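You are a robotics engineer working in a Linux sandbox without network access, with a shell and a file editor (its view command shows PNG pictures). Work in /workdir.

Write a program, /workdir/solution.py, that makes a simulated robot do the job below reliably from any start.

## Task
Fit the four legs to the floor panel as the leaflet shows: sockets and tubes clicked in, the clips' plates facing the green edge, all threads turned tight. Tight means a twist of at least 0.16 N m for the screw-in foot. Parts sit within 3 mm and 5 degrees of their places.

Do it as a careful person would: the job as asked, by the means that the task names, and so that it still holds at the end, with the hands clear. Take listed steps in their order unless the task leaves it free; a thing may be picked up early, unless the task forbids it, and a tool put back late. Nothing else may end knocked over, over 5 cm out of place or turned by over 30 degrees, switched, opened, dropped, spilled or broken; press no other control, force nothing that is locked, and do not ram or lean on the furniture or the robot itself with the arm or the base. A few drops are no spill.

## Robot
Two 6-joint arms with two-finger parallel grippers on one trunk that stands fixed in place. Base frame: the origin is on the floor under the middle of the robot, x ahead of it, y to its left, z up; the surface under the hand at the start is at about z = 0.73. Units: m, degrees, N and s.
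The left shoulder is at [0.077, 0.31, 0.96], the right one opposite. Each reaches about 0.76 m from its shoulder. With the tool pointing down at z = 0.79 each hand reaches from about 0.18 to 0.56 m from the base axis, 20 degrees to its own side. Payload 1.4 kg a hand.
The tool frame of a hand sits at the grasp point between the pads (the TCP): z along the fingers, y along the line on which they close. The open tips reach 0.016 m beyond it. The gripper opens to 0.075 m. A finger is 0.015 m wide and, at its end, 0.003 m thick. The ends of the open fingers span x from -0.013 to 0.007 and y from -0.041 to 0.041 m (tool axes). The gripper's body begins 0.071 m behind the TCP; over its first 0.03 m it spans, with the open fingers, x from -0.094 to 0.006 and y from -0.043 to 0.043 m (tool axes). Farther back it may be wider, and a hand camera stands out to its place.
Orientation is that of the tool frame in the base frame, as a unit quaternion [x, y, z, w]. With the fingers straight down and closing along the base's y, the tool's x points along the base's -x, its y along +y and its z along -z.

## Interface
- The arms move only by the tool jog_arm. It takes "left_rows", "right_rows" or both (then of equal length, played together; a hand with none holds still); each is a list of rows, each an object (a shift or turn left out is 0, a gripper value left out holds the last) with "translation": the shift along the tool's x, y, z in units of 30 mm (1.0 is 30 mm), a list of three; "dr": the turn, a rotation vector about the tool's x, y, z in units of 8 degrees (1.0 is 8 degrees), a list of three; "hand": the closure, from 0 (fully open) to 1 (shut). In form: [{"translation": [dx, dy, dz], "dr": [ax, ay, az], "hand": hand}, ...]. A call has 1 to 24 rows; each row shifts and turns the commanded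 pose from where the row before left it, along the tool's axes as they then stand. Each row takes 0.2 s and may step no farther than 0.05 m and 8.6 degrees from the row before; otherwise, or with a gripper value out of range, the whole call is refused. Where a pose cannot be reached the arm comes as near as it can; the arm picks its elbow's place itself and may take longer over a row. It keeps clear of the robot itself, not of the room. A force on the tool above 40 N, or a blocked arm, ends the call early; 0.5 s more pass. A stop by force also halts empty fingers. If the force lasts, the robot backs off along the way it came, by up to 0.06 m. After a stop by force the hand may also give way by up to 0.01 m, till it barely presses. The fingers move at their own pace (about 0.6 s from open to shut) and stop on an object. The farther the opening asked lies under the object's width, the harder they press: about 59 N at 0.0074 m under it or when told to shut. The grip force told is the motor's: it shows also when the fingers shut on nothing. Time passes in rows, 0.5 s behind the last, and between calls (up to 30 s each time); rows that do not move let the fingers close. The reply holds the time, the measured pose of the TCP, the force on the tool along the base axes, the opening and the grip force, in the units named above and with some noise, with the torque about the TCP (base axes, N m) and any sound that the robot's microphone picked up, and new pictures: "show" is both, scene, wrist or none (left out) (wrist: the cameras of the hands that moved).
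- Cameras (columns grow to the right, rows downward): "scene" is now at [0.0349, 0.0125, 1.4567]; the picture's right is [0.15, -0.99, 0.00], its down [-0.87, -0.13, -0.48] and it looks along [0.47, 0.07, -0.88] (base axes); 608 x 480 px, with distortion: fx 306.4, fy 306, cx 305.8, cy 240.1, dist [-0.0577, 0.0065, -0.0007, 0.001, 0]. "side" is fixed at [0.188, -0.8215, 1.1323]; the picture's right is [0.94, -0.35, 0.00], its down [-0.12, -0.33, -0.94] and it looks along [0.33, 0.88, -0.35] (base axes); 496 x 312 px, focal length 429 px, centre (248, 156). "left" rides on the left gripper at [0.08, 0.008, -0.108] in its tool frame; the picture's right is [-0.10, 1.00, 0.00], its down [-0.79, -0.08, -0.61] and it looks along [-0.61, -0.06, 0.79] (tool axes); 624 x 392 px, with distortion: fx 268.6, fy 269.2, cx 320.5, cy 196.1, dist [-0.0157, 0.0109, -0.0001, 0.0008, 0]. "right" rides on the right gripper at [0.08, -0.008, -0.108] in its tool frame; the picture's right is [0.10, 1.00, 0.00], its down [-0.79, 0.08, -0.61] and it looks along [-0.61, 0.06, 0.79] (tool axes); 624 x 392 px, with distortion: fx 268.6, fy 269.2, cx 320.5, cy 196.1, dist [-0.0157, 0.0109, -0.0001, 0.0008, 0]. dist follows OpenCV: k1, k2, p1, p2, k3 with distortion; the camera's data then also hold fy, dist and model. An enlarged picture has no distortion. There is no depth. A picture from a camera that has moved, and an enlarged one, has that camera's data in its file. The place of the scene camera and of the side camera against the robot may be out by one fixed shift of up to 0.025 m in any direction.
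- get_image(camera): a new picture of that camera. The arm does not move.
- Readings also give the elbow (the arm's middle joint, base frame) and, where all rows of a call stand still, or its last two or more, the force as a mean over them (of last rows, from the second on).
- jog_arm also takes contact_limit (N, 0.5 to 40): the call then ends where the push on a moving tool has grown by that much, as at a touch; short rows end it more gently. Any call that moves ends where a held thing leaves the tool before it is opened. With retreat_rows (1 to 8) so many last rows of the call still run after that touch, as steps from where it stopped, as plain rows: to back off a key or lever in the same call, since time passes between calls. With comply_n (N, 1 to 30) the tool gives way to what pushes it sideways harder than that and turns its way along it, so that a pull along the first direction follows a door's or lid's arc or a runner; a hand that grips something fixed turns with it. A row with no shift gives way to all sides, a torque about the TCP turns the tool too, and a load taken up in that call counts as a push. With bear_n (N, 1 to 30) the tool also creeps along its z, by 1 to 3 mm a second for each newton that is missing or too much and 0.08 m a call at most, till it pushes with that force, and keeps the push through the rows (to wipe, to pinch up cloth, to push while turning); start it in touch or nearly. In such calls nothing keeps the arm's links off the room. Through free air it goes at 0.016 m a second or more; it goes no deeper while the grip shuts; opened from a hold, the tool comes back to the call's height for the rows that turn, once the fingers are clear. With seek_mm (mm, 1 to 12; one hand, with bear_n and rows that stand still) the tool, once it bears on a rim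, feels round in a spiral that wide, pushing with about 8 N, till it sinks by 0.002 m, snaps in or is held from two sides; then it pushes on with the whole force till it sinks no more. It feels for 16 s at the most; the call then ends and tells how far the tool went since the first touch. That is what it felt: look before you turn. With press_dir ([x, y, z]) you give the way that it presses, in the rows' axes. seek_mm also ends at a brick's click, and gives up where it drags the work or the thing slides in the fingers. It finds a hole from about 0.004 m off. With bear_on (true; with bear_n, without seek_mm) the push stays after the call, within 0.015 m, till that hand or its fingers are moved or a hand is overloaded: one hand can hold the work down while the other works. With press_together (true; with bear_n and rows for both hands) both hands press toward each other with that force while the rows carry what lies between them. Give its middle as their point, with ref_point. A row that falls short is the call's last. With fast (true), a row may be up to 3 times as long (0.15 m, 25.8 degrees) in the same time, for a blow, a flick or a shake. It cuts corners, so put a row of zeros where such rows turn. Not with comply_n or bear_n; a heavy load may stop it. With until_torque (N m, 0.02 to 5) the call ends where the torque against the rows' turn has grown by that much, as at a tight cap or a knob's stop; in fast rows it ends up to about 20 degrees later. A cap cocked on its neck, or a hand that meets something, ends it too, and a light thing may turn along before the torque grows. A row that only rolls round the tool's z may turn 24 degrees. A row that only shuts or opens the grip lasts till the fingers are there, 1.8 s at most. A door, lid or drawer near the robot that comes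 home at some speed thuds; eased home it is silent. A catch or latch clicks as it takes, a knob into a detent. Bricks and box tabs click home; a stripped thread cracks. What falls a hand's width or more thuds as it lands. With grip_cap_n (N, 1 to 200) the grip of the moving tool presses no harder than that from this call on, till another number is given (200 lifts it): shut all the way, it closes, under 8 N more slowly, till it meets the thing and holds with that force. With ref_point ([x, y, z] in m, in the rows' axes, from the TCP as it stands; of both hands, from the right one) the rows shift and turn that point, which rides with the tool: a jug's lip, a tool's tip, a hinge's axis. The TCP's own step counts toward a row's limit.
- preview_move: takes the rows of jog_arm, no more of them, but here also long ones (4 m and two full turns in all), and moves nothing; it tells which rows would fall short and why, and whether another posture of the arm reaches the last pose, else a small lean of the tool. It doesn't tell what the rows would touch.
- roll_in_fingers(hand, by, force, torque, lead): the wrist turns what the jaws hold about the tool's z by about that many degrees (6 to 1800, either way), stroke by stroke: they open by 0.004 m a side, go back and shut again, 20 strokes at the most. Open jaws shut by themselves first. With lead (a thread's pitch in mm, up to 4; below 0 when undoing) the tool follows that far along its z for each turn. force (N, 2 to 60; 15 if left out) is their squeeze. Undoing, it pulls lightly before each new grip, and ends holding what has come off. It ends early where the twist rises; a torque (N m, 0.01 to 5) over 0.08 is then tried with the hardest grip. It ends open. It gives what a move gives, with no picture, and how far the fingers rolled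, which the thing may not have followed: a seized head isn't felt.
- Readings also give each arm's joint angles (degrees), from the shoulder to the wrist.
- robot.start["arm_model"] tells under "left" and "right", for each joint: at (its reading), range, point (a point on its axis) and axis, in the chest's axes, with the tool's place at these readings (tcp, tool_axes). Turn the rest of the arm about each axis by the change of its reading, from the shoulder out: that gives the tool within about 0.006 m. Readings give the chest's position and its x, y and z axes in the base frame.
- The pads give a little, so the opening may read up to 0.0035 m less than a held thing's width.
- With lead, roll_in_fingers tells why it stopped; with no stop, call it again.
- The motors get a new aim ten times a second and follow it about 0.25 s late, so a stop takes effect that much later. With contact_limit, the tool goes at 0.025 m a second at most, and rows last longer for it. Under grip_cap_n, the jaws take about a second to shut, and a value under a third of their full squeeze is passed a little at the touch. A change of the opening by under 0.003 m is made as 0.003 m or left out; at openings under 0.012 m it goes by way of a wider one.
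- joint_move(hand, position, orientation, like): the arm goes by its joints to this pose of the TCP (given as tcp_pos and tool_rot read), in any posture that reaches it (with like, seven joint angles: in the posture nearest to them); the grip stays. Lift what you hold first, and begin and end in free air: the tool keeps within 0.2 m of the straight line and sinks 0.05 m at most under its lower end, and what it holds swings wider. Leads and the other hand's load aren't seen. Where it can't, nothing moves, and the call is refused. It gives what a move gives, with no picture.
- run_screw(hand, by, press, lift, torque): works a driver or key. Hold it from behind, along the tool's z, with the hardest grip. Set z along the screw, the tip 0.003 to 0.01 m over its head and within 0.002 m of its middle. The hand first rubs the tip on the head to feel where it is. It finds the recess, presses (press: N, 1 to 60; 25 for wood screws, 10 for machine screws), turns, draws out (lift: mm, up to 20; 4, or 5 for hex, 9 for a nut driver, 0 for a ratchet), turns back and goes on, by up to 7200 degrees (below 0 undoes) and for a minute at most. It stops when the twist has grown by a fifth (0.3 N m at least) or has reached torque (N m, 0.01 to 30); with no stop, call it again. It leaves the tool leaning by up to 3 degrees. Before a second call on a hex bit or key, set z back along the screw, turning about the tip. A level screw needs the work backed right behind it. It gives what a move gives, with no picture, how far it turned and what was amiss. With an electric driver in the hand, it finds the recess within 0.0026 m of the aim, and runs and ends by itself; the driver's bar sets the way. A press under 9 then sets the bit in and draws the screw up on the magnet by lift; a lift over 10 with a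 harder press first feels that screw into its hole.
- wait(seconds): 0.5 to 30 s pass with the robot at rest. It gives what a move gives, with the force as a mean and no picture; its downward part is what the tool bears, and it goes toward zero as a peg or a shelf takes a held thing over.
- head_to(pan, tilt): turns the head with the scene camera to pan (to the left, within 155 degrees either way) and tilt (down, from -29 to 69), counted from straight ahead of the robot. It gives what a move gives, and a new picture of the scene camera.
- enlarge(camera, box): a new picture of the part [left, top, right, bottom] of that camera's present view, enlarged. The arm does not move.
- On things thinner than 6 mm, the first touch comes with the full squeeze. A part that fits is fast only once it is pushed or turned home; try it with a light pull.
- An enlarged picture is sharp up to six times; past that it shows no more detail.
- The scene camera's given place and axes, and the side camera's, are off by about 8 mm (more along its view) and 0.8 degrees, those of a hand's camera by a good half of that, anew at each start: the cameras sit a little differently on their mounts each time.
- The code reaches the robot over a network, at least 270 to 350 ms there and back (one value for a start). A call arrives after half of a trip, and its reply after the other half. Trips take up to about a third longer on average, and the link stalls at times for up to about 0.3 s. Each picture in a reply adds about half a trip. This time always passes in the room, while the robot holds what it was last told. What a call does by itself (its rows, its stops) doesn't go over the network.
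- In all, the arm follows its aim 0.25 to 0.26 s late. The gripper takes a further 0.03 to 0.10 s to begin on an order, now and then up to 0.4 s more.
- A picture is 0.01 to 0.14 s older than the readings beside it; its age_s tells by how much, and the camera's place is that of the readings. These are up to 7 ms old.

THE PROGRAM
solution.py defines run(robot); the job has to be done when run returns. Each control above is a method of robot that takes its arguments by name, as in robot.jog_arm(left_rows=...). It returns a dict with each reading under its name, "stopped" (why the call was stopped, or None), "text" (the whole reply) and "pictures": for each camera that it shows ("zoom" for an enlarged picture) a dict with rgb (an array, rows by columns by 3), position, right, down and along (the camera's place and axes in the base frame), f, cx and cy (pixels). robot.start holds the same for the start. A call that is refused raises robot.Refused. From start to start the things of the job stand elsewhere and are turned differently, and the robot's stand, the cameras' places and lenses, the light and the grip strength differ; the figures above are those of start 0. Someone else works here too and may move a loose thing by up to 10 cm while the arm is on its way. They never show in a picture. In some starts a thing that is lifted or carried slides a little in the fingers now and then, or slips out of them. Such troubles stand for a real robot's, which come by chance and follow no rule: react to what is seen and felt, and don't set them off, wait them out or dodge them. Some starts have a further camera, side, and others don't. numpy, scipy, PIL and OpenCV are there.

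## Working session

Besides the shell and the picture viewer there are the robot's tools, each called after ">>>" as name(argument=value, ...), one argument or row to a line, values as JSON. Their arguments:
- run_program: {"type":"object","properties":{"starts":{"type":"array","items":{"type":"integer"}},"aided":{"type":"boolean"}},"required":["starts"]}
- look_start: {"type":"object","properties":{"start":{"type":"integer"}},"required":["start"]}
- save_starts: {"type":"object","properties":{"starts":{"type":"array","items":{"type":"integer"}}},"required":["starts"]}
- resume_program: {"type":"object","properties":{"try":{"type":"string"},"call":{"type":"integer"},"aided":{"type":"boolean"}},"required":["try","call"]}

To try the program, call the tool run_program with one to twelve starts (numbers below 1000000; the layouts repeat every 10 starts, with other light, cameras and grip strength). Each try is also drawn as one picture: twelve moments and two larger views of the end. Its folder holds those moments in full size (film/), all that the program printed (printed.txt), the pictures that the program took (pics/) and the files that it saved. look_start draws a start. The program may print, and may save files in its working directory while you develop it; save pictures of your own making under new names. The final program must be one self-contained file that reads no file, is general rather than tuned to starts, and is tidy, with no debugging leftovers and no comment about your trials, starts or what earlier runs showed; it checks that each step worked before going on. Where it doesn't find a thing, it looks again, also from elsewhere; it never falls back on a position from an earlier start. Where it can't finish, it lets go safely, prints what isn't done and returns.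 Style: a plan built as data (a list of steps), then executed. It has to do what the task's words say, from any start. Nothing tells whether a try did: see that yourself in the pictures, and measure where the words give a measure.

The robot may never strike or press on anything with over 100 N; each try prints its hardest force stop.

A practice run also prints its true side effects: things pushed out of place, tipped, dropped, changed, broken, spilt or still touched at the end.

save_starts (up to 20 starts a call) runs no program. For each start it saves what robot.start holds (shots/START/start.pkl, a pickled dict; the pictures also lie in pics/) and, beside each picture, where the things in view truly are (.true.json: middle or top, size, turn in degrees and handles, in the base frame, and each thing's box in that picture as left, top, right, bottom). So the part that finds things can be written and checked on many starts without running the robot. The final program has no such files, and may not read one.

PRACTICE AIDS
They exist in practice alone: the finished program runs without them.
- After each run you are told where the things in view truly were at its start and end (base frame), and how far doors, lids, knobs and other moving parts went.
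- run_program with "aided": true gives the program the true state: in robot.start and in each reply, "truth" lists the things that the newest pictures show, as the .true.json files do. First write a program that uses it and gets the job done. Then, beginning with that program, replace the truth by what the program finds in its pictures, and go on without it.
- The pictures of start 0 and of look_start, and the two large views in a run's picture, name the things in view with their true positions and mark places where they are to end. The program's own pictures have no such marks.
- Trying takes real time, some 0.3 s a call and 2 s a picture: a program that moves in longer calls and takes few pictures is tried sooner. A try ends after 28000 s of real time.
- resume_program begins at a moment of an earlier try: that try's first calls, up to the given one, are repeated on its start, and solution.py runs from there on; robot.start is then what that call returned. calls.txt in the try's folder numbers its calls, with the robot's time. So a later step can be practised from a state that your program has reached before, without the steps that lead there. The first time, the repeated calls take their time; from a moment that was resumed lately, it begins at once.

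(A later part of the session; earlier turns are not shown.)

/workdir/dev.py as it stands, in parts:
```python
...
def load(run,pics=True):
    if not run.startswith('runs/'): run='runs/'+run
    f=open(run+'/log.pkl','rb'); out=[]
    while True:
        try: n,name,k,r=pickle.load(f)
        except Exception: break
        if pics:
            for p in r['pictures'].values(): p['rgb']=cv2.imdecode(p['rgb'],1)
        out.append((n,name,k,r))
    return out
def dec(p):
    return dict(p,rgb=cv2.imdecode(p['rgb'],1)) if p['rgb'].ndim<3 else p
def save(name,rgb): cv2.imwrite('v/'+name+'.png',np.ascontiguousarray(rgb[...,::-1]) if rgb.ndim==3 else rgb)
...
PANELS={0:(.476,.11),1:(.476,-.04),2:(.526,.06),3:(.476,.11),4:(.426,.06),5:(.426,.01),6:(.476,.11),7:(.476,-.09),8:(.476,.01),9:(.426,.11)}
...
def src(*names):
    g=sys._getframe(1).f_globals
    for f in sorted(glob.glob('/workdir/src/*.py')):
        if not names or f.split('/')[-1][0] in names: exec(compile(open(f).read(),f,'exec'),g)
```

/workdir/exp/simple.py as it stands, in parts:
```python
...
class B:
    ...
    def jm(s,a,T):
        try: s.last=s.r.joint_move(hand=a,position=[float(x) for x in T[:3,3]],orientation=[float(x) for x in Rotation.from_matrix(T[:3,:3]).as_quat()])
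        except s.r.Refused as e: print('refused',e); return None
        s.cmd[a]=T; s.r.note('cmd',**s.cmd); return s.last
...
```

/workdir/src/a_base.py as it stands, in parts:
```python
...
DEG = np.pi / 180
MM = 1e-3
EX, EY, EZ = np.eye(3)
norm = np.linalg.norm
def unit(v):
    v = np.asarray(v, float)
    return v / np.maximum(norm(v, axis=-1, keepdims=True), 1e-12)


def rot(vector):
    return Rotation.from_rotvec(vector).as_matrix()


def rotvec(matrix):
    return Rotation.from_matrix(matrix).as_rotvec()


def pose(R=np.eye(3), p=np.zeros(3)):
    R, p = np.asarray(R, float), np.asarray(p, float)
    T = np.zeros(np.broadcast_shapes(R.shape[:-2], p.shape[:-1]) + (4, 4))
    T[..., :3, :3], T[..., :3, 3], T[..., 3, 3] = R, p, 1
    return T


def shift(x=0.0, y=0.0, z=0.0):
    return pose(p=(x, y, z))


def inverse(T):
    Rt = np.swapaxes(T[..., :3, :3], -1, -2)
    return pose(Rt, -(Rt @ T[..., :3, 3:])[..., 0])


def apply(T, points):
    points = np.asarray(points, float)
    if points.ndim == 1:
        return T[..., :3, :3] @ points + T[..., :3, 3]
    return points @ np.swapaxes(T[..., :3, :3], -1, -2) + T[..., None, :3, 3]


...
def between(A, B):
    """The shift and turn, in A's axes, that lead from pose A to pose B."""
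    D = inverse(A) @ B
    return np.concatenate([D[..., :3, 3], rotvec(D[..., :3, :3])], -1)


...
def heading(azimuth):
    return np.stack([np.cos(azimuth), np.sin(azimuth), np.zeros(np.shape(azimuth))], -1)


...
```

View /workdir/v/a.png

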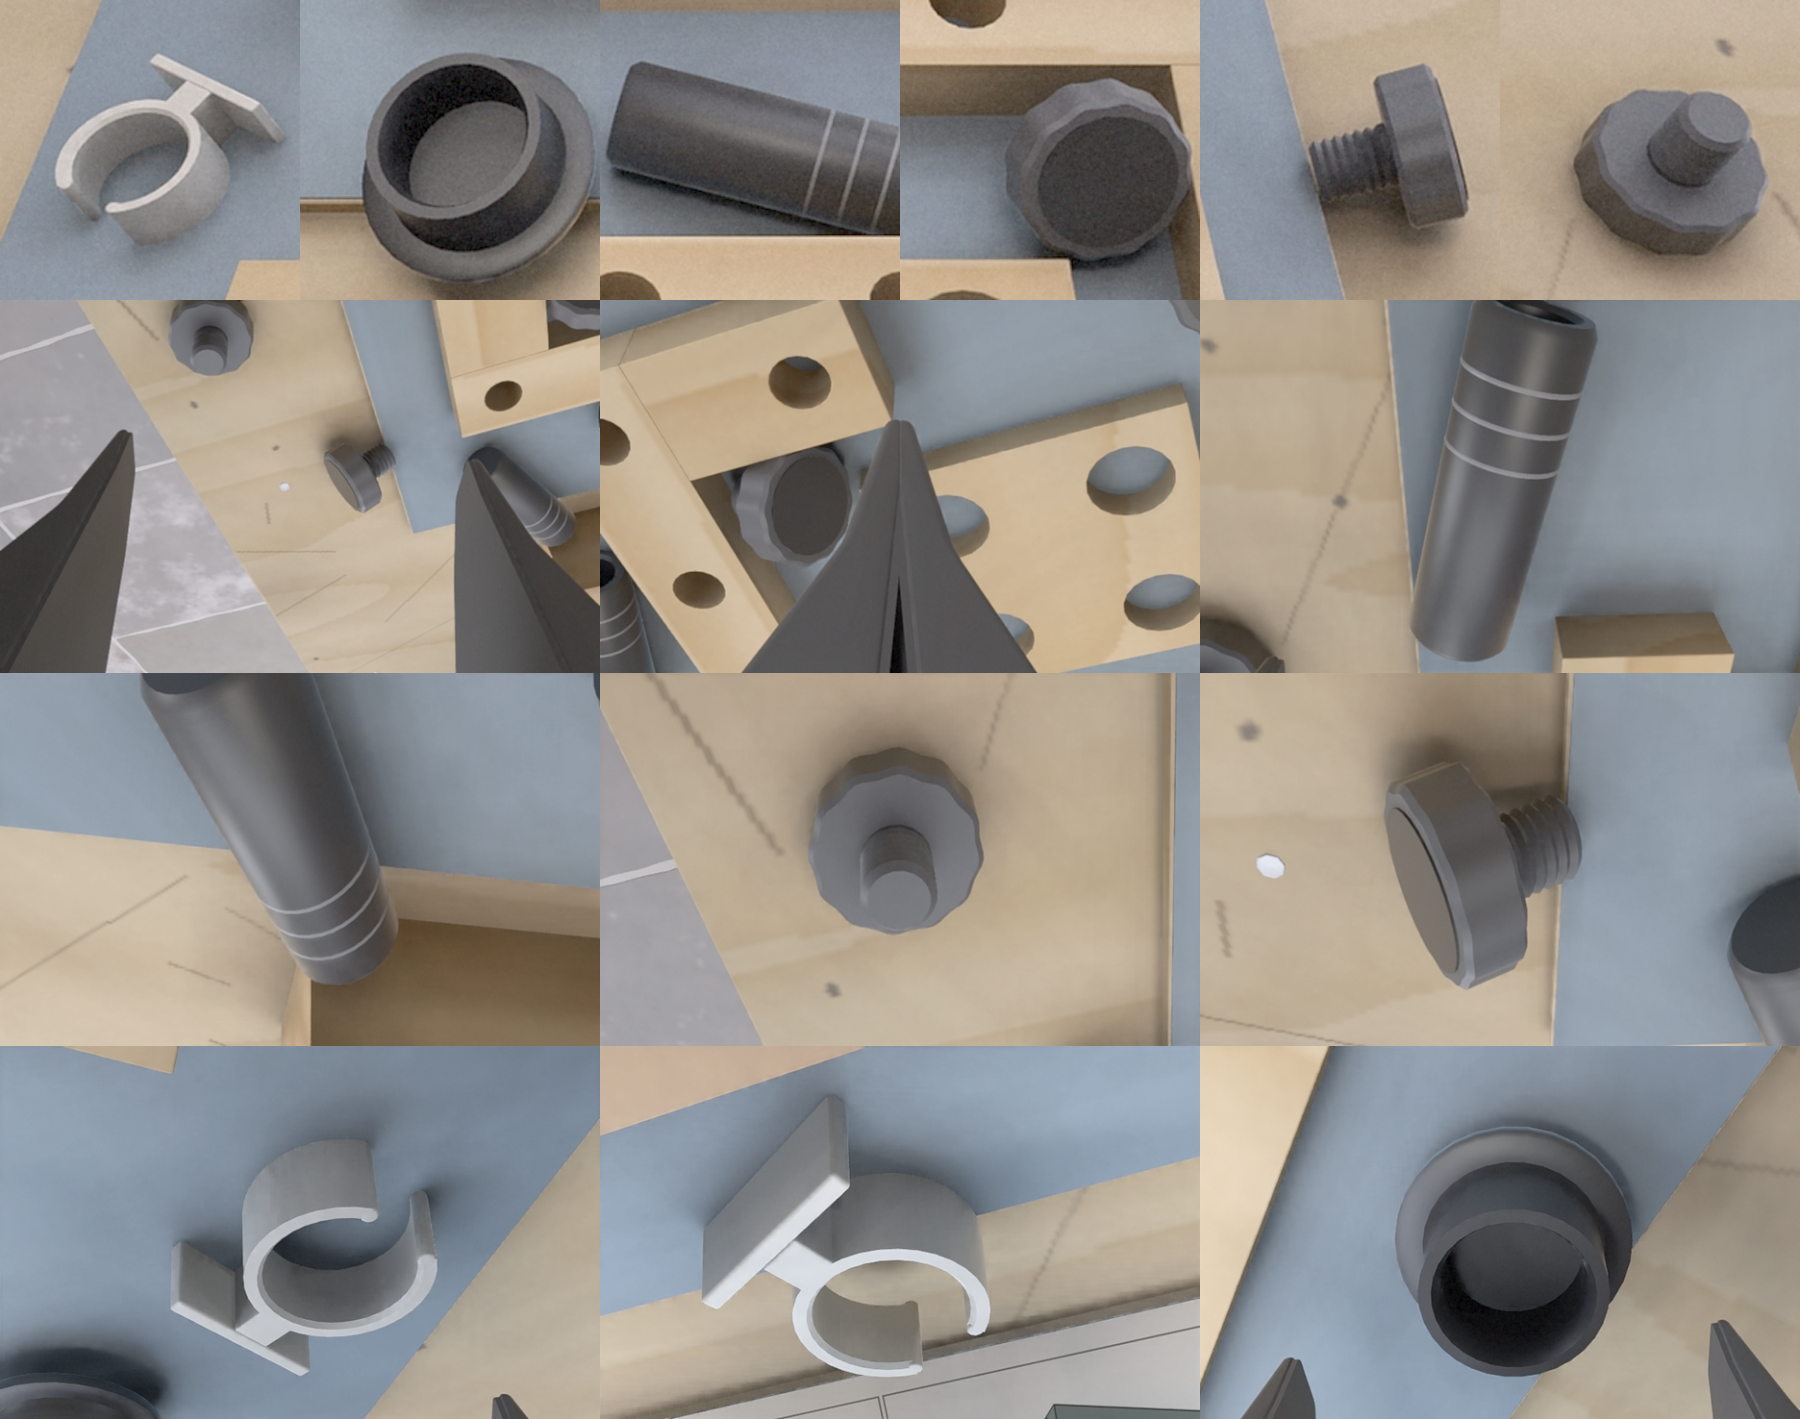

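```bash
cd /workdir && cat > src/b_shapes.py <<'E'
# --------------------------------------------------------------------------------------
# The kit. Places are in the board's frame: origin on the floor under the board's middle,
# the green edge toward -x. Figures in the tables are millimetres.
# --------------------------------------------------------------------------------------

TABLE_TOP, BOARD_TOP, PANEL_TOP = 0.730, 0.739, 0.757
TABLE = np.array([-215, 480, -590, 590, 730]) * MM                  # x from, to; y from, to; top
BOARD = np.array([-190.5, 190, -460, 460, 739]) * MM
PANEL = np.array([-133, 135, -150, 150, 757]) * MM
RACKS = np.array([[-130, 29.7, 215, 375, 753], [-147.3, -18, -325.2, -195.2, 753],
                  [37, 83.2, -412.4, -195.2, 765], [-45, 37, -412.4, -358.6, 765]]) * MM
LEG_PLACES = np.array([[85, -100], [85, 100], [-65, -100], [-65, 100]]) * MM
PANEL_HOLES = [(x, y, PANEL_TOP, 0.0075) for x, y in LEG_PLACES]    # x, y, top, radius
RACK_HOLES = {
    "socket": np.array([(x, y, 753, 8) for x in (-95, -5) for y in (250, 340)]) * MM,
    "tube": np.array([(x, y, 753, 17.2) for x in (-120, -45) for y in (-295, -225)]) * MM,
    "foot": np.array([(x, y, 765, 10.8) for x, y in ((60, -225), (60, -305), (60, -385), (-20, -385))]) * MM,
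}
OUTLINE, CREASE, STRIPE, WOOD_EDGE = range(4)


def circle(radius, z, count=16):
    return heading(np.arange(count) * 2 * np.pi / count) * radius + EZ * z


def corners(xs, ys, zs):
    return np.array(list(itertools.product(xs, ys, zs)), float)


class Polygon:
    """Signed distance to a flat polygon, from a table."""
    CELL, REACH = 0.25 * MM, 0.11

    def __init__(self, points):
        size = int(2 * self.REACH / self.CELL) + 1
        inside = np.zeros((size, size), np.uint8)
        cv2.fillPoly(inside, [np.round((points + self.REACH) / self.CELL * 8).astype(np.int32)], 1, shift=3)
        out, within = (cv2.distanceTransform(m, cv2.DIST_L2, 5) for m in (1 - inside, inside))
        self.table = (out - np.maximum(within - 1, 0)) * np.float32(self.CELL)

    def __call__(self, a, b):
        i, j = (np.clip((v + self.REACH) / self.CELL + 0.5, 0, len(self.table) - 1).astype(np.int32) for v in (a, b))
        return np.maximum(self.table[j, i], np.maximum(abs(a), abs(b)) - self.REACH)


class Shape:
    """A part's solid: convex pieces, a signed distance, and the edges that a camera sees."""
    dark, round = True, True

    def finish(self, pieces):
        self.pieces = pieces
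        self.points = np.concatenate(pieces)
        self.middle = (self.points.min(0) + self.points.max(0)) / 2
        self.radius = norm(self.points - self.middle, axis=1).max()

    def edges(self, eye):
        """Points, tangents and kinds of the edges seen from the eye; outlines run with the part on their left."""
        points, tangents, kinds = self.all_edges(eye)
        toward = unit(eye - points)
        left = unit(np.cross(toward, tangents))
        steps = np.arange(1.5 * MM, 2 * self.radius, 1.5 * MM)
        steps = np.concatenate([steps, [0], -steps])[:, None]
        depths = [self.distance((points + left * d)[:, None] + steps * toward[:, None]) for d in (0.6 * MM, -0.6 * MM)]
        ahead = steps[:, 0] > 2.9 * MM
        seen = np.maximum(*(d[:, ahead].min(1) for d in depths)) > -0.1 * MM
        on_left, on_right = (d.min(1) < 0.1 * MM for d in depths)
        outline = on_left != on_right
        tangents = np.where((on_right & outline)[:, None], -tangents, tangents)
        facing = norm(np.cross(toward, tangents), axis=1) > 0.25
        keep = seen & facing & np.where(outline, kinds != STRIPE, kinds != OUTLINE)
        return points[keep], tangents[keep], np.where(outline, OUTLINE, kinds)[keep]


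class Turned(Shape):
    """A part that is round about its z, from its profile of (radius, z, kind of edge)."""

    def __init__(self, profile, stripes=()):
        profile = np.array(profile, float)
        self.profile = profile[:, :2] * MM
        self.section = Polygon(np.concatenate([self.profile, self.profile[::-1] * [-1, 1]]))
        self.walls = [(a, b) for a, b in zip(self.profile, self.profile[1:]) if b[1] - a[1] > 1.9 * MM]
        rings = [(r * MM, z * MM, k) for r, z, k in list(profile) + [s + (STRIPE,) for s in stripes]]
        rings = [(circle(r, z, int(r / (0.6 * MM))), k) for r, z, k in rings]
        self.ring_points = np.concatenate([p for p, _ in rings])
        self.ring_kinds = np.concatenate([[k] * len(p) for p, k in rings]).astype(int)
        self.finish([np.concatenate([circle(*a), circle(*b)]) for a, b in self.walls])

    def distance(self, p):
        return self.section(np.hypot(p[..., 0], p[..., 1]), p[..., 2])

    def all_edges(self, eye):
        points, tangents = [self.ring_points], [unit(np.cross(EZ, self.ring_points))]
        for (r, low), (r_high, high) in self.walls:
            if abs(r - r_high) < 1e-6 and norm(eye[:2]) > 1.5 * r:
                for sign in (-1, 1):
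                    side = r * heading(np.arctan2(eye[1], eye[0]) + sign * np.arccos(r / norm(eye[:2])))
                    z = np.arange(low + 1.5 * MM, high - MM, 3 * MM)
                    points.append(side + z[:, None] * EZ)
                    tangents.append(np.tile(EZ, (len(z), 1)))
        points = np.concatenate(points)
        return points, np.concatenate(tangents), np.pad(self.ring_kinds, (0, len(points) - len(self.ring_kinds)))


class Clip(Shape):
    """An open ring round z, with a neck and a plate toward -x."""
    dark, round = False, False

    def __init__(self, outer=19.9, inner=16.9, gap=38, neck=4, back=-30.0, front=-33.8, half=21, height=18):
        self.height = height * MM
        arc = np.linspace(gap * DEG, np.pi - neck / outer, 15)
        inside = np.linspace(np.pi, gap * DEG, 15)
        side = np.concatenate([heading(inside)[:, :2] * inner, heading(arc)[:, :2] * outer,
                               [[back, neck], [back, half], [front, half], [front, 0]]]) * MM
        plan = np.concatenate([side, side[-2:0:-1] * [1, -1]])
        self.section = Polygon(plan)
        points, tangents = [], []
        for a, b in zip(plan, np.roll(plan, -1, 0)):
            count = max(1, int(norm(b - a) / (3 * MM)))
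            for t, z in itertools.product((np.arange(count) + 0.5) / count, (0, self.height)):
                points.append([*(a + t * (b - a)), z])
                tangents.append([*unit(b - a), 0])
        self.rims, self.rim_tangents = np.array(points), np.array(tangents)
        self.posts = np.array([[x, s * half] for x in (back, front) for s in (-1, 1)]) * MM
        self.outer = outer * MM
        ring = np.linspace(gap * DEG, 2 * np.pi - gap * DEG, 11)
        pieces = [np.array([heading(a) * r + EZ * z for a in pair for r in (inner, outer) for z in (0, height)])
                  for pair in zip(ring, ring[1:])]
        pieces += [corners((back, -inner), (-neck, neck), (0, height)), corners((front, back), (-half, half), (0, height))]
        self.finish([piece * MM for piece in pieces])

    def distance(self, p):
        return np.maximum(self.section(p[..., 0], p[..., 1]), abs(p[..., 2] - self.height / 2) - self.height / 2)

    def all_edges(self, eye):
        sides = self.outer * heading(np.arctan2(eye[1], eye[0]) + np.array([-1, 1]) * 84 * DEG)
        posts = np.concatenate([self.posts, sides[self.section(sides[:, 0], sides[:, 1]) < MM, :2]])
        posts = np.array([[x, y, z] for x, y in posts for z in np.linspace(0.15, 0.85, 5) * self.height])
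        near_rim = (self.rims[:, 2] > 0) == (eye[2] > 0)
        kinds = np.concatenate([np.where(near_rim, CREASE, OUTLINE), np.full(len(posts), OUTLINE)])
        return np.concatenate([self.rims, posts]), np.concatenate([self.rim_tangents, np.tile(EZ, (len(posts), 1))]), kinds


class Woodwork:
    """The upper edges of boards and the rims of their holes; they run with the wood on their left."""
    dark = False

    def __init__(self, blocks, holes, mat=None):
        points, tangents = [], []
        for block, sign in [(b, 1) for b in blocks] + ([] if mat is None else [(mat, -1)]):
            x0, x1, y0, y1, z = block
            ring = np.array([[x0, y0, z], [x1, y0, z], [x1, y1, z], [x0, y1, z]])
            for a, b in zip(ring, np.roll(ring, -1, 0)):
                t = np.arange(4 * MM, norm(b - a) - 3 * MM, 10 * MM)
                points.append(a + t[:, None] * unit(b - a))
                tangents.append(np.tile(sign * unit(b - a), (len(t), 1)))
        for x, y, z, r in holes:
            points.append(circle(r, z, 14) + [x, y, 0])
            tangents.append(-np.cross(EZ, circle(1, 0, 14)))
        self.points, self.tangents = np.concatenate(points), np.concatenate(tangents)

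    def edges(self, eye):
        return self.points, self.tangents, np.full(len(self.points), WOOD_EDGE)


SHAPES = {
    "socket": Turned([(6, -11, OUTLINE), (7.3, -9.7, OUTLINE), (7.3, 0, OUTLINE), (28, 0, OUTLINE), (28, 3, OUTLINE),
                      (27, 4, OUTLINE), (20, 4, CREASE), (20, 26, CREASE), (17, 26, CREASE), (16.5, 4, CREASE)]),
    "tube": Turned([(14, 0, OUTLINE), (16, 2, OUTLINE), (16, 93, OUTLINE), (14.5, 95, OUTLINE), (11, 95, CREASE),
                    (11, 65, OUTLINE)], stripes=[(16, 60), (16, 70), (16, 80)]),
    "foot": Turned([(8, -22, OUTLINE), (9.7, -20, OUTLINE), (9.7, 0, OUTLINE), (22, 0, OUTLINE), (23.4, 1.5, OUTLINE),
                    (23.4, 14.5, OUTLINE), (22, 16, CREASE), (19, 16, OUTLINE), (19, 17, CREASE)]),
    "clip": Clip(),
}
WOODWORK = Woodwork([PANEL, *RACKS], np.concatenate([PANEL_HOLES, *RACK_HOLES.values()]), BOARD)


def ground(points):
    """Height of the bench under points, and whether it is the blue board there."""
    x, y = points[..., 0], points[..., 1]
    height = np.full(x.shape, TABLE_TOP)
    for x0, x1, y0, y1, top in (BOARD, PANEL, *RACKS):
        height[(x > x0) & (x < x1) & (y > y0) & (y < y1)] = top
    return height, height == BOARD[4]


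E
cat > src/c_vision.py <<'E'
# --------------------------------------------------------------------------------------
# Seeing: fitting the kit's edges to pictures
# --------------------------------------------------------------------------------------

def stated_camera(picture):
    axes = np.stack([picture["right"], picture["down"], picture["along"]], 1)
    return pose(Rotation.from_matrix(axes).as_matrix(), picture["position"])


def spread(metres, degrees):
    """Covariance of a pose that is known to about so much."""
    return np.diag(np.concatenate([np.broadcast_to(metres, 3), np.broadcast_to(degrees, 3) * DEG]) ** 2)


def sample(image, pixels):
    flat = pixels.reshape(len(pixels), -1, 2).astype(np.float32)
    values = cv2.remap(image, flat, None, cv2.INTER_LINEAR, borderMode=cv2.BORDER_REPLICATE)
    return values.reshape(pixels.shape[:-1] + image.shape[2:])


class View:
    """A picture, the pose of its camera in the board's frame, and what is hidden in it."""

    def __init__(self, picture, camera):
        self.rgb = np.asarray(picture["rgb"], np.float32)
        self.size = np.array(self.rgb.shape[1::-1])
        self.focal = np.array([picture["f"], picture.get("fy", picture["f"])], float)
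        self.centre = np.array([picture["cx"], picture["cy"]], float)
        self.dist = np.array(picture.get("dist", np.zeros(5)), float)
        self.camera = camera
        self.hidden = np.zeros(self.rgb.shape[:2], np.uint8)

    @property
    def eye(self):
        return self.camera[:3, 3]

    def project(self, points):
        local = (points - self.eye) @ self.camera[:3, :3]
        flat = np.clip(local[..., :2] / np.maximum(local[..., 2:], 5 * MM), -2.0, 2.0)
        if self.dist.any():
            k1, k2, p1, p2 = self.dist[:4]
            x, y = flat[..., 0], flat[..., 1]
            r2 = x * x + y * y
            gain = 1 + k1 * r2 + k2 * r2 * r2
            flat = np.stack([x * gain + 2 * p1 * x * y + p2 * (r2 + 2 * x * x),
                             y * gain + 2 * p2 * x * y + p1 * (r2 + 2 * y * y)], -1)
        return flat * self.focal + self.centre

    def shows(self, pixels, border=3):
        within = np.all((pixels > border) & (pixels < self.size - 1 - border), -1)
        index = np.clip(pixels + 0.5, 0, self.size - 1).astype(int)
        return within & (self.hidden[index[..., 1], index[..., 0]] == 0)

    def paint(self, mask, pieces, margin=0):
        for piece in pieces:
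            hull = cv2.convexHull(np.round(self.project(piece) * 4).astype(np.int32))
            cv2.fillConvexPoly(mask, hull, 1, shift=2)
            if margin:
                cv2.polylines(mask, [hull], True, 1, 2 * margin, shift=2)
        return mask

    def hide(self, pieces, margin=3):
        self.paint(self.hidden, pieces, margin)

    def warmth(self, blur=1.0):
        soft = cv2.GaussianBlur(self.rgb, (0, 0), blur)
        return np.log((soft[..., 0] + 6) / (soft[..., 2] + 6))


def find_edges(view, shape, points, tangents, kinds, reach):
    """Looks across each model edge for an edge in the picture, within reach (pixels, one for each point).

    Returns the pixels, their normals, the offsets at which edges lie, and the edges' contrast.
    """
    pixels = view.project(points)
    along = unit(view.project(points + 1e-4 * tangents) - pixels)
    normals = along[:, ::-1] * [-1, 1]
    stride = max(0.5, reach.max() / 14)
    offsets = np.arange(-int(reach.max() / stride) - 5, int(reach.max() / stride) + 6) * stride
    line = pixels[:, None] + offsets[:, None] * normals[:, None]
    profile = sum(sample(view.rgb, line + s * max(1, stride) * along[:, None]) for s in (-1, 0, 1)) / 3
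    sigma = max(1.0 / stride, 1.0)
    light = profile.mean(2)
    level = light.mean(1, keepdims=True) + 15
    rise = ndimage.gaussian_filter1d(light, sigma, order=1) * sigma * 2.5 / level
    tint = ndimage.gaussian_filter1d(profile[..., 0] - profile[..., 2], sigma, order=1) * sigma * 2.5 / level
    either = np.hypot(rise, tint)
    outline = np.hypot(np.maximum(rise, 0), tint) if shape.dark else either
    wood = -ndimage.gaussian_filter1d(profile[..., 0], sigma, order=1) * sigma * 2.5 / level
    stripe = (ndimage.gaussian_filter1d(light, sigma) - ndimage.gaussian_filter1d(light, 2.5 * sigma)) * 2.5 / level
    strength = np.choose(kinds[:, None], [outline, either, stripe, wood])
    before, middle, after = strength[:, :-2], strength[:, 1:-1], strength[:, 2:]
    closeness = (offsets[1:-1] / reach[:, None]) ** 2
    peaks = np.where((middle > before) & (middle >= after) & (closeness <= 1), middle * np.exp(-0.7 * closeness), 0)
    rows, best = np.arange(len(points)), peaks.argmax(1)
    a, b, c = before[rows, best], middle[rows, best], after[rows, best]
    found = offsets[best + 1] + stride * np.clip(0.5 * (a - c) / np.minimum(a - 2 * b + c, -1e-9), -0.5, 0.5)
    return pixels, normals, found, np.where(peaks[rows, best] > 0, b, 0)


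@dataclass
class Fit:
    pose: np.ndarray
    covariance: np.ndarray                          # of a shift of the pivot and a turn about it
    support: list = field(default_factory=list)     # for each view, the share of edges that were found
    count: list = field(default_factory=list)       # for each view, the edge points that it could show
    creases: float = 0.0                            # the share of inner edges that were found


def turned_about(T, pivot, step):
    R = rot(step[3:])
    return pose(R, pivot + step[:3] - R @ pivot) @ T


def fit(shape, views, T, covariance, reaches, pivot=None, in_pixels=False, expected=None):
    """Moves a shape from pose T till its edges lie on those in the views.

    The search narrows through the reaches (metres at the edge, or pixels). The covariance tells how far the
    shape may be from the expected pose (T, if none is given).
    """
    expected = T if expected is None else expected
    anchor = shape.middle if pivot is None else apply(inverse(expected), pivot)
    prior = np.linalg.inv(covariance)
    result = Fit(T, covariance)
    for reach in reaches:
        centre = apply(T, anchor)
        rows, errors, scales, tallies = [], [], [], []
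        for view in views:
            points, tangents, kinds = shape.edges(apply(inverse(T), view.eye))
            points, tangents = apply(T, points), tangents @ T[:3, :3].T
            shown = view.shows(view.project(points))
            points, tangents, kinds = points[shown], tangents[shown], kinds[shown]
            if len(points) == 0:
                tallies.append((kinds, np.zeros(0, bool)))
                continue
            pixel = (points - view.eye) @ view.camera[:3, 2] / view.focal[0]
            window = np.full(len(points), float(reach)) if in_pixels else np.maximum(reach / pixel, 2.0)
            pixels, normals, found, contrast = find_edges(view, shape, points, tangents, kinds, window)
            slope = np.stack([np.sum((view.project(points + 1e-5 * e) - pixels) * normals, 1) for e in np.eye(3)], 1) / 1e-5
            good = contrast > 0.07
            noise = np.maximum(window / 5, 0.35) * np.where(kinds == CREASE, 1.6, 1.0)
            rows.append(np.concatenate([slope, np.cross(points - centre, slope)], 1)[good])
            errors.append(found[good])
            scales.append(noise[good])
            tallies.append((kinds, good & (abs(found) < np.maximum(1.0, 0 if in_pixels else 0.7 * MM / pixel))))
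        result.count = [len(kinds) for kinds, _ in tallies]
        result.support = [hit[kinds != CREASE].sum() / max(1, (kinds != CREASE).sum()) for kinds, hit in tallies]
        inner = np.concatenate([hit[(kinds == CREASE) | (kinds == STRIPE)] for kinds, hit in tallies])
        result.creases = inner.sum() / (len(inner) + 3)
        if not rows:
            break
        J = np.concatenate(rows) / np.concatenate(scales)[:, None]
        error = np.concatenate(errors) / np.concatenate(scales)
        drift = np.concatenate([centre - apply(expected, anchor), rotvec(T[:3, :3] @ expected[:3, :3].T)])
        step = np.zeros(6)
        for softness in (3.0, 2.0, 1.5, 1.0, 1.0):
            weight = 0.25 / (1 + ((error - J @ step) / softness) ** 2)
            information = (J.T * weight) @ J + prior
            step = np.linalg.solve(information, (J.T * weight) @ error - prior @ drift)
        T = turned_about(T, centre, step)
        result.pose, result.covariance = T, np.linalg.inv(information)
    return result


def search_board(view):
    """The board's pose in the frame of the view's camera pose, from the pattern of blue and wood."""
    cell = 5 * MM
    xs, ys = np.arange(0.05, 1.0, cell), np.arange(-0.9, 0.9, cell)
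    grid = np.stack(np.broadcast_arrays(xs[:, None], ys, BOARD_TOP), -1)
    flat = sample(view.warmth(), view.project(grid))
    local = np.stack(np.broadcast_arrays(np.arange(-0.2, 0.22, cell)[:, None], np.arange(-0.49, 0.49, cell), 0.0), -1)
    best = (-1.0, None)
    for yaw in np.arange(-24, 25, 2) * DEG:
        pattern = (~ground(local @ rot(EZ * yaw))[1]).astype(np.float32)
        _, score, _, (column, row) = cv2.minMaxLoc(cv2.matchTemplate(flat, pattern, cv2.TM_CCOEFF_NORMED))
        if score > best[0]:
            best = (score, pose(rot(EZ * yaw), np.array([xs[row], ys[column], 0]) - local[0, 0]))
    return best[1] if best[0] > 0.4 else None


def search_camera(view, pivot, metres, degrees):
    """Turns and shifts the view's camera about the pivot till the pattern of blue and wood is met."""
    points = corners(np.arange(-0.185, 0.21, 0.011), np.arange(-0.48, 0.49, 0.011), [0])
    points[:, 2], blue = ground(points)
    shown = view.shows(view.project(points), 25)
    points, blue = points[shown], blue[shown]
    if min(blue.sum(), (~blue).sum()) < 20:
        return
    wanted = unit(blue.mean() - blue)
    random = np.random.default_rng(0)
    best, width = np.zeros(6), np.array([metres] * 3 + [degrees * DEG] * 3)
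    for blur in (10, 7, 5, 3, 2):
        warmth = view.warmth(blur)
        steps = best + np.concatenate([np.zeros((1, 6)), random.normal(size=(150, 6))]) * width
        moved = (points - pivot) @ np.swapaxes(rot(steps[:, 3:]), 1, 2) + (pivot + steps[:, None, :3])
        seen = sample(warmth, view.project(moved))
        score = unit(seen - seen.mean(1, keepdims=True)) @ wanted
        best, width = steps[np.argsort(-score)[:5]].mean(0), width * 0.6
    view.camera = inverse(turned_about(np.eye(4), pivot, best)) @ view.camera


def locate_camera(views, pivot, covariance, reaches=(8, 4, 2.5, 2)):
    """Corrects the camera that the views share, from the woodwork's edges."""
    result = fit(WOODWORK, views, np.eye(4), covariance, reaches, pivot=pivot, in_pixels=True)
    for view in views:
        view.camera = inverse(result.pose) @ view.camera
    return result


E
cat >> dev.py <<'E'
def draw(view,shape,T,im=None,col=None):
    g=sys._getframe(1).f_globals
    if im is None: im=(255*(view.rgb/255.)**.6).astype(np.uint8)
    P,t,K=shape.edges(g['apply'](g['inverse'](T),view.eye)); uv=view.project(g['apply'](T,P)); ok=view.shows(uv)
    for (u,v),k in zip(uv[ok],K[ok]): cv2.circle(im,(int(u*8),int(v*8)),6,col or [(255,0,0),(0,255,0),(255,255,0),(255,0,255)][k],-1,cv2.LINE_AA,3)
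    return im
def scene_views(run):
    g=sys._getframe(1).f_globals; View=g['View']
    L=load(run,False); S=[dec(r['pictures']['scene']) for n,nm,k,r in L if nm=='head_to'][-1]
    v=View(S,g['stated_camera'](S)); O=g['search_board'](v); v.camera=g['inverse'](O)@v.camera
    g['locate_camera']([v],np.array([0,0,.75]),g['spread'](.02,2),(5,3,2))
    Z=[View(dec(r['pictures']['zoom']),v.camera) for n,nm,k,r in L if nm=='enlarge' and k['camera']=='scene']
    r=g['locate_camera'](Z,np.array([0,0,.75]),g['spread'](.005,.5),(6,3,2)); v.camera=Z[0].camera
    return v,Z,O,r,g['stated_camera'](S)
RUNS={0:'004_start0',1:'004_start1',2:'004_start2',**{s:f'005_start{s}' for s in range(3,10)}}
E
cat > t.py <<'E'
from dev import *; src('a','b','c'); import time
ims=[]
for s,run in RUNS.items():
    t=time.time(); v,Z,O,r,C=scene_views(run)
    d=between(shift(-PANELS[s][0]+.001,-PANELS[s][1])@C,v.camera)
    print(s,O[:2,3],np.round(r.support,2),(d[:3]*1e3).round(1),(d[3:]/DEG).round(2),'%.2fs'%(time.time()-t))
    cell=.002; X=np.stack(np.broadcast_arrays(np.arange(.25,-.25,-cell)[:,None],np.arange(.59,-.59,-cell),.757),-1); M=sample(v.rgb,v.project(X)); 
    for z in Z: uv=z.project(X); ok=z.shows(uv); M[ok]=sample(cv2.GaussianBlur(z.rgb,(0,0),1.2),uv)[ok]
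    h,blue=ground(X); L=np.log(M+4); b=np.median(L[blue],0); w=np.median(L[h==PANEL[4]],0); print('    blue',np.exp(b).round(),'wood',np.exp(w).round())
    c=L[...,0]-L[...,2]; c=(c-(b[0]-b[2]))/((w[0]-w[2])-(b[0]-b[2]))
    if s in(1,4,6,8): ims+=[M.astype(np.uint8),np.clip((L.mean(2)-b.mean())*100+180,0,255).astype(np.uint8),np.clip(c*250+60,0,255).astype(np.uint8)]
save('a',grid(ims,3))
E
export OMP_NUM_THREADS=1 OPENBLAS_NUM_THREADS=1; python3 t.py
```

```text
0 [0.495 0.115] [0.35 0.74 0.78 0.72 0.64 0.75 0.84 0.94 0.85 0.76] [-0.8 18.3 -1.5] [ 0.38  0.   -0.49] 0.30s
    blue [109. 118. 120.] wood [188. 148. 110.]
1 [ 0.475 -0.025] [0.58 0.72 0.7  0.81 0.77 0.73 0.88 0.99 0.94 0.99] [-0.2  0.4 12.3] [ 0.35  0.63 -0.16] 0.28s
    blue [124. 127. 126.] wood [209. 158. 115.]
2 [0.525 0.055] [0.53 0.82 0.7  0.74 0.63 0.84 0.93 1.   0.93 0.88] [-14.6   7.2   9.1] [ 0.77  0.3  -0.49] 0.24s
    blue [149. 160. 165.] wood [252. 203. 155.]
3 [0.5   0.095] [0.22 0.7  0.76 0.61 0.5  0.75 0.9  0.98 0.97 0.77] [-15.9   9.3  14.5] [-0.26  0.01  0.97] 0.20s
    blue [135. 147. 153.] wood [229. 183. 138.]
4 [0.43 0.07] [0.45 0.82 0.91 0.76 0.68 0.79 0.76 0.79 0.86 0.85] [ 9.3  5.7 -1.1] [ 0.61 -0.35 -0.4 ] 0.20s
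    blue [117. 129. 136.] wood [200. 163. 127.]
5 [0.42  0.005] [0.72 0.97 1.   0.99 0.73 0.72 0.94 1.   0.94 0.98] [-6.4  1.   0.2] [ 0.7  -0.23 -0.26] 0.20s
    blue [121. 132. 129.] wood [205. 161. 116.]
6 [0.48 0.11] [0.23 0.76 0.8  0.79 0.71 0.75 0.83 0.95 0.93 0.81] [-7.7  3.4  9.6] [0.23 0.14 0.08] 0.20s
    blue [107. 116. 124.] wood [185. 146. 111.]
7 [ 0.475 -0.07 ] [0.6  0.78 0.72 0.76 0.52 0.83 0.99 0.96 0.93 0.93] [20.7 -6.9  5.3] [ 0.   -0.07  0.05] 0.20s
    blue [122. 132. 141.] wood [208. 165. 126.]
8 [0.5  0.03] [0.49 0.84 0.71 0.81 0.61 0.81 0.87 1.   0.94 0.82] [18.5  7.9 10.9] [-0.34 -0.16 -0.34] 0.21s
    blue [135. 148. 157.] wood [230. 188. 149.]
9 [0.445 0.125] [0.06 0.72 0.8  0.78 0.69 0.73 0.83 0.96 0.98 0.9 ] [12.5 15.  -8.1] [ 0.12 -0.14 -0.01] 0.20s
    blue [89. 96. 93.] wood [154. 119.  81.]
```

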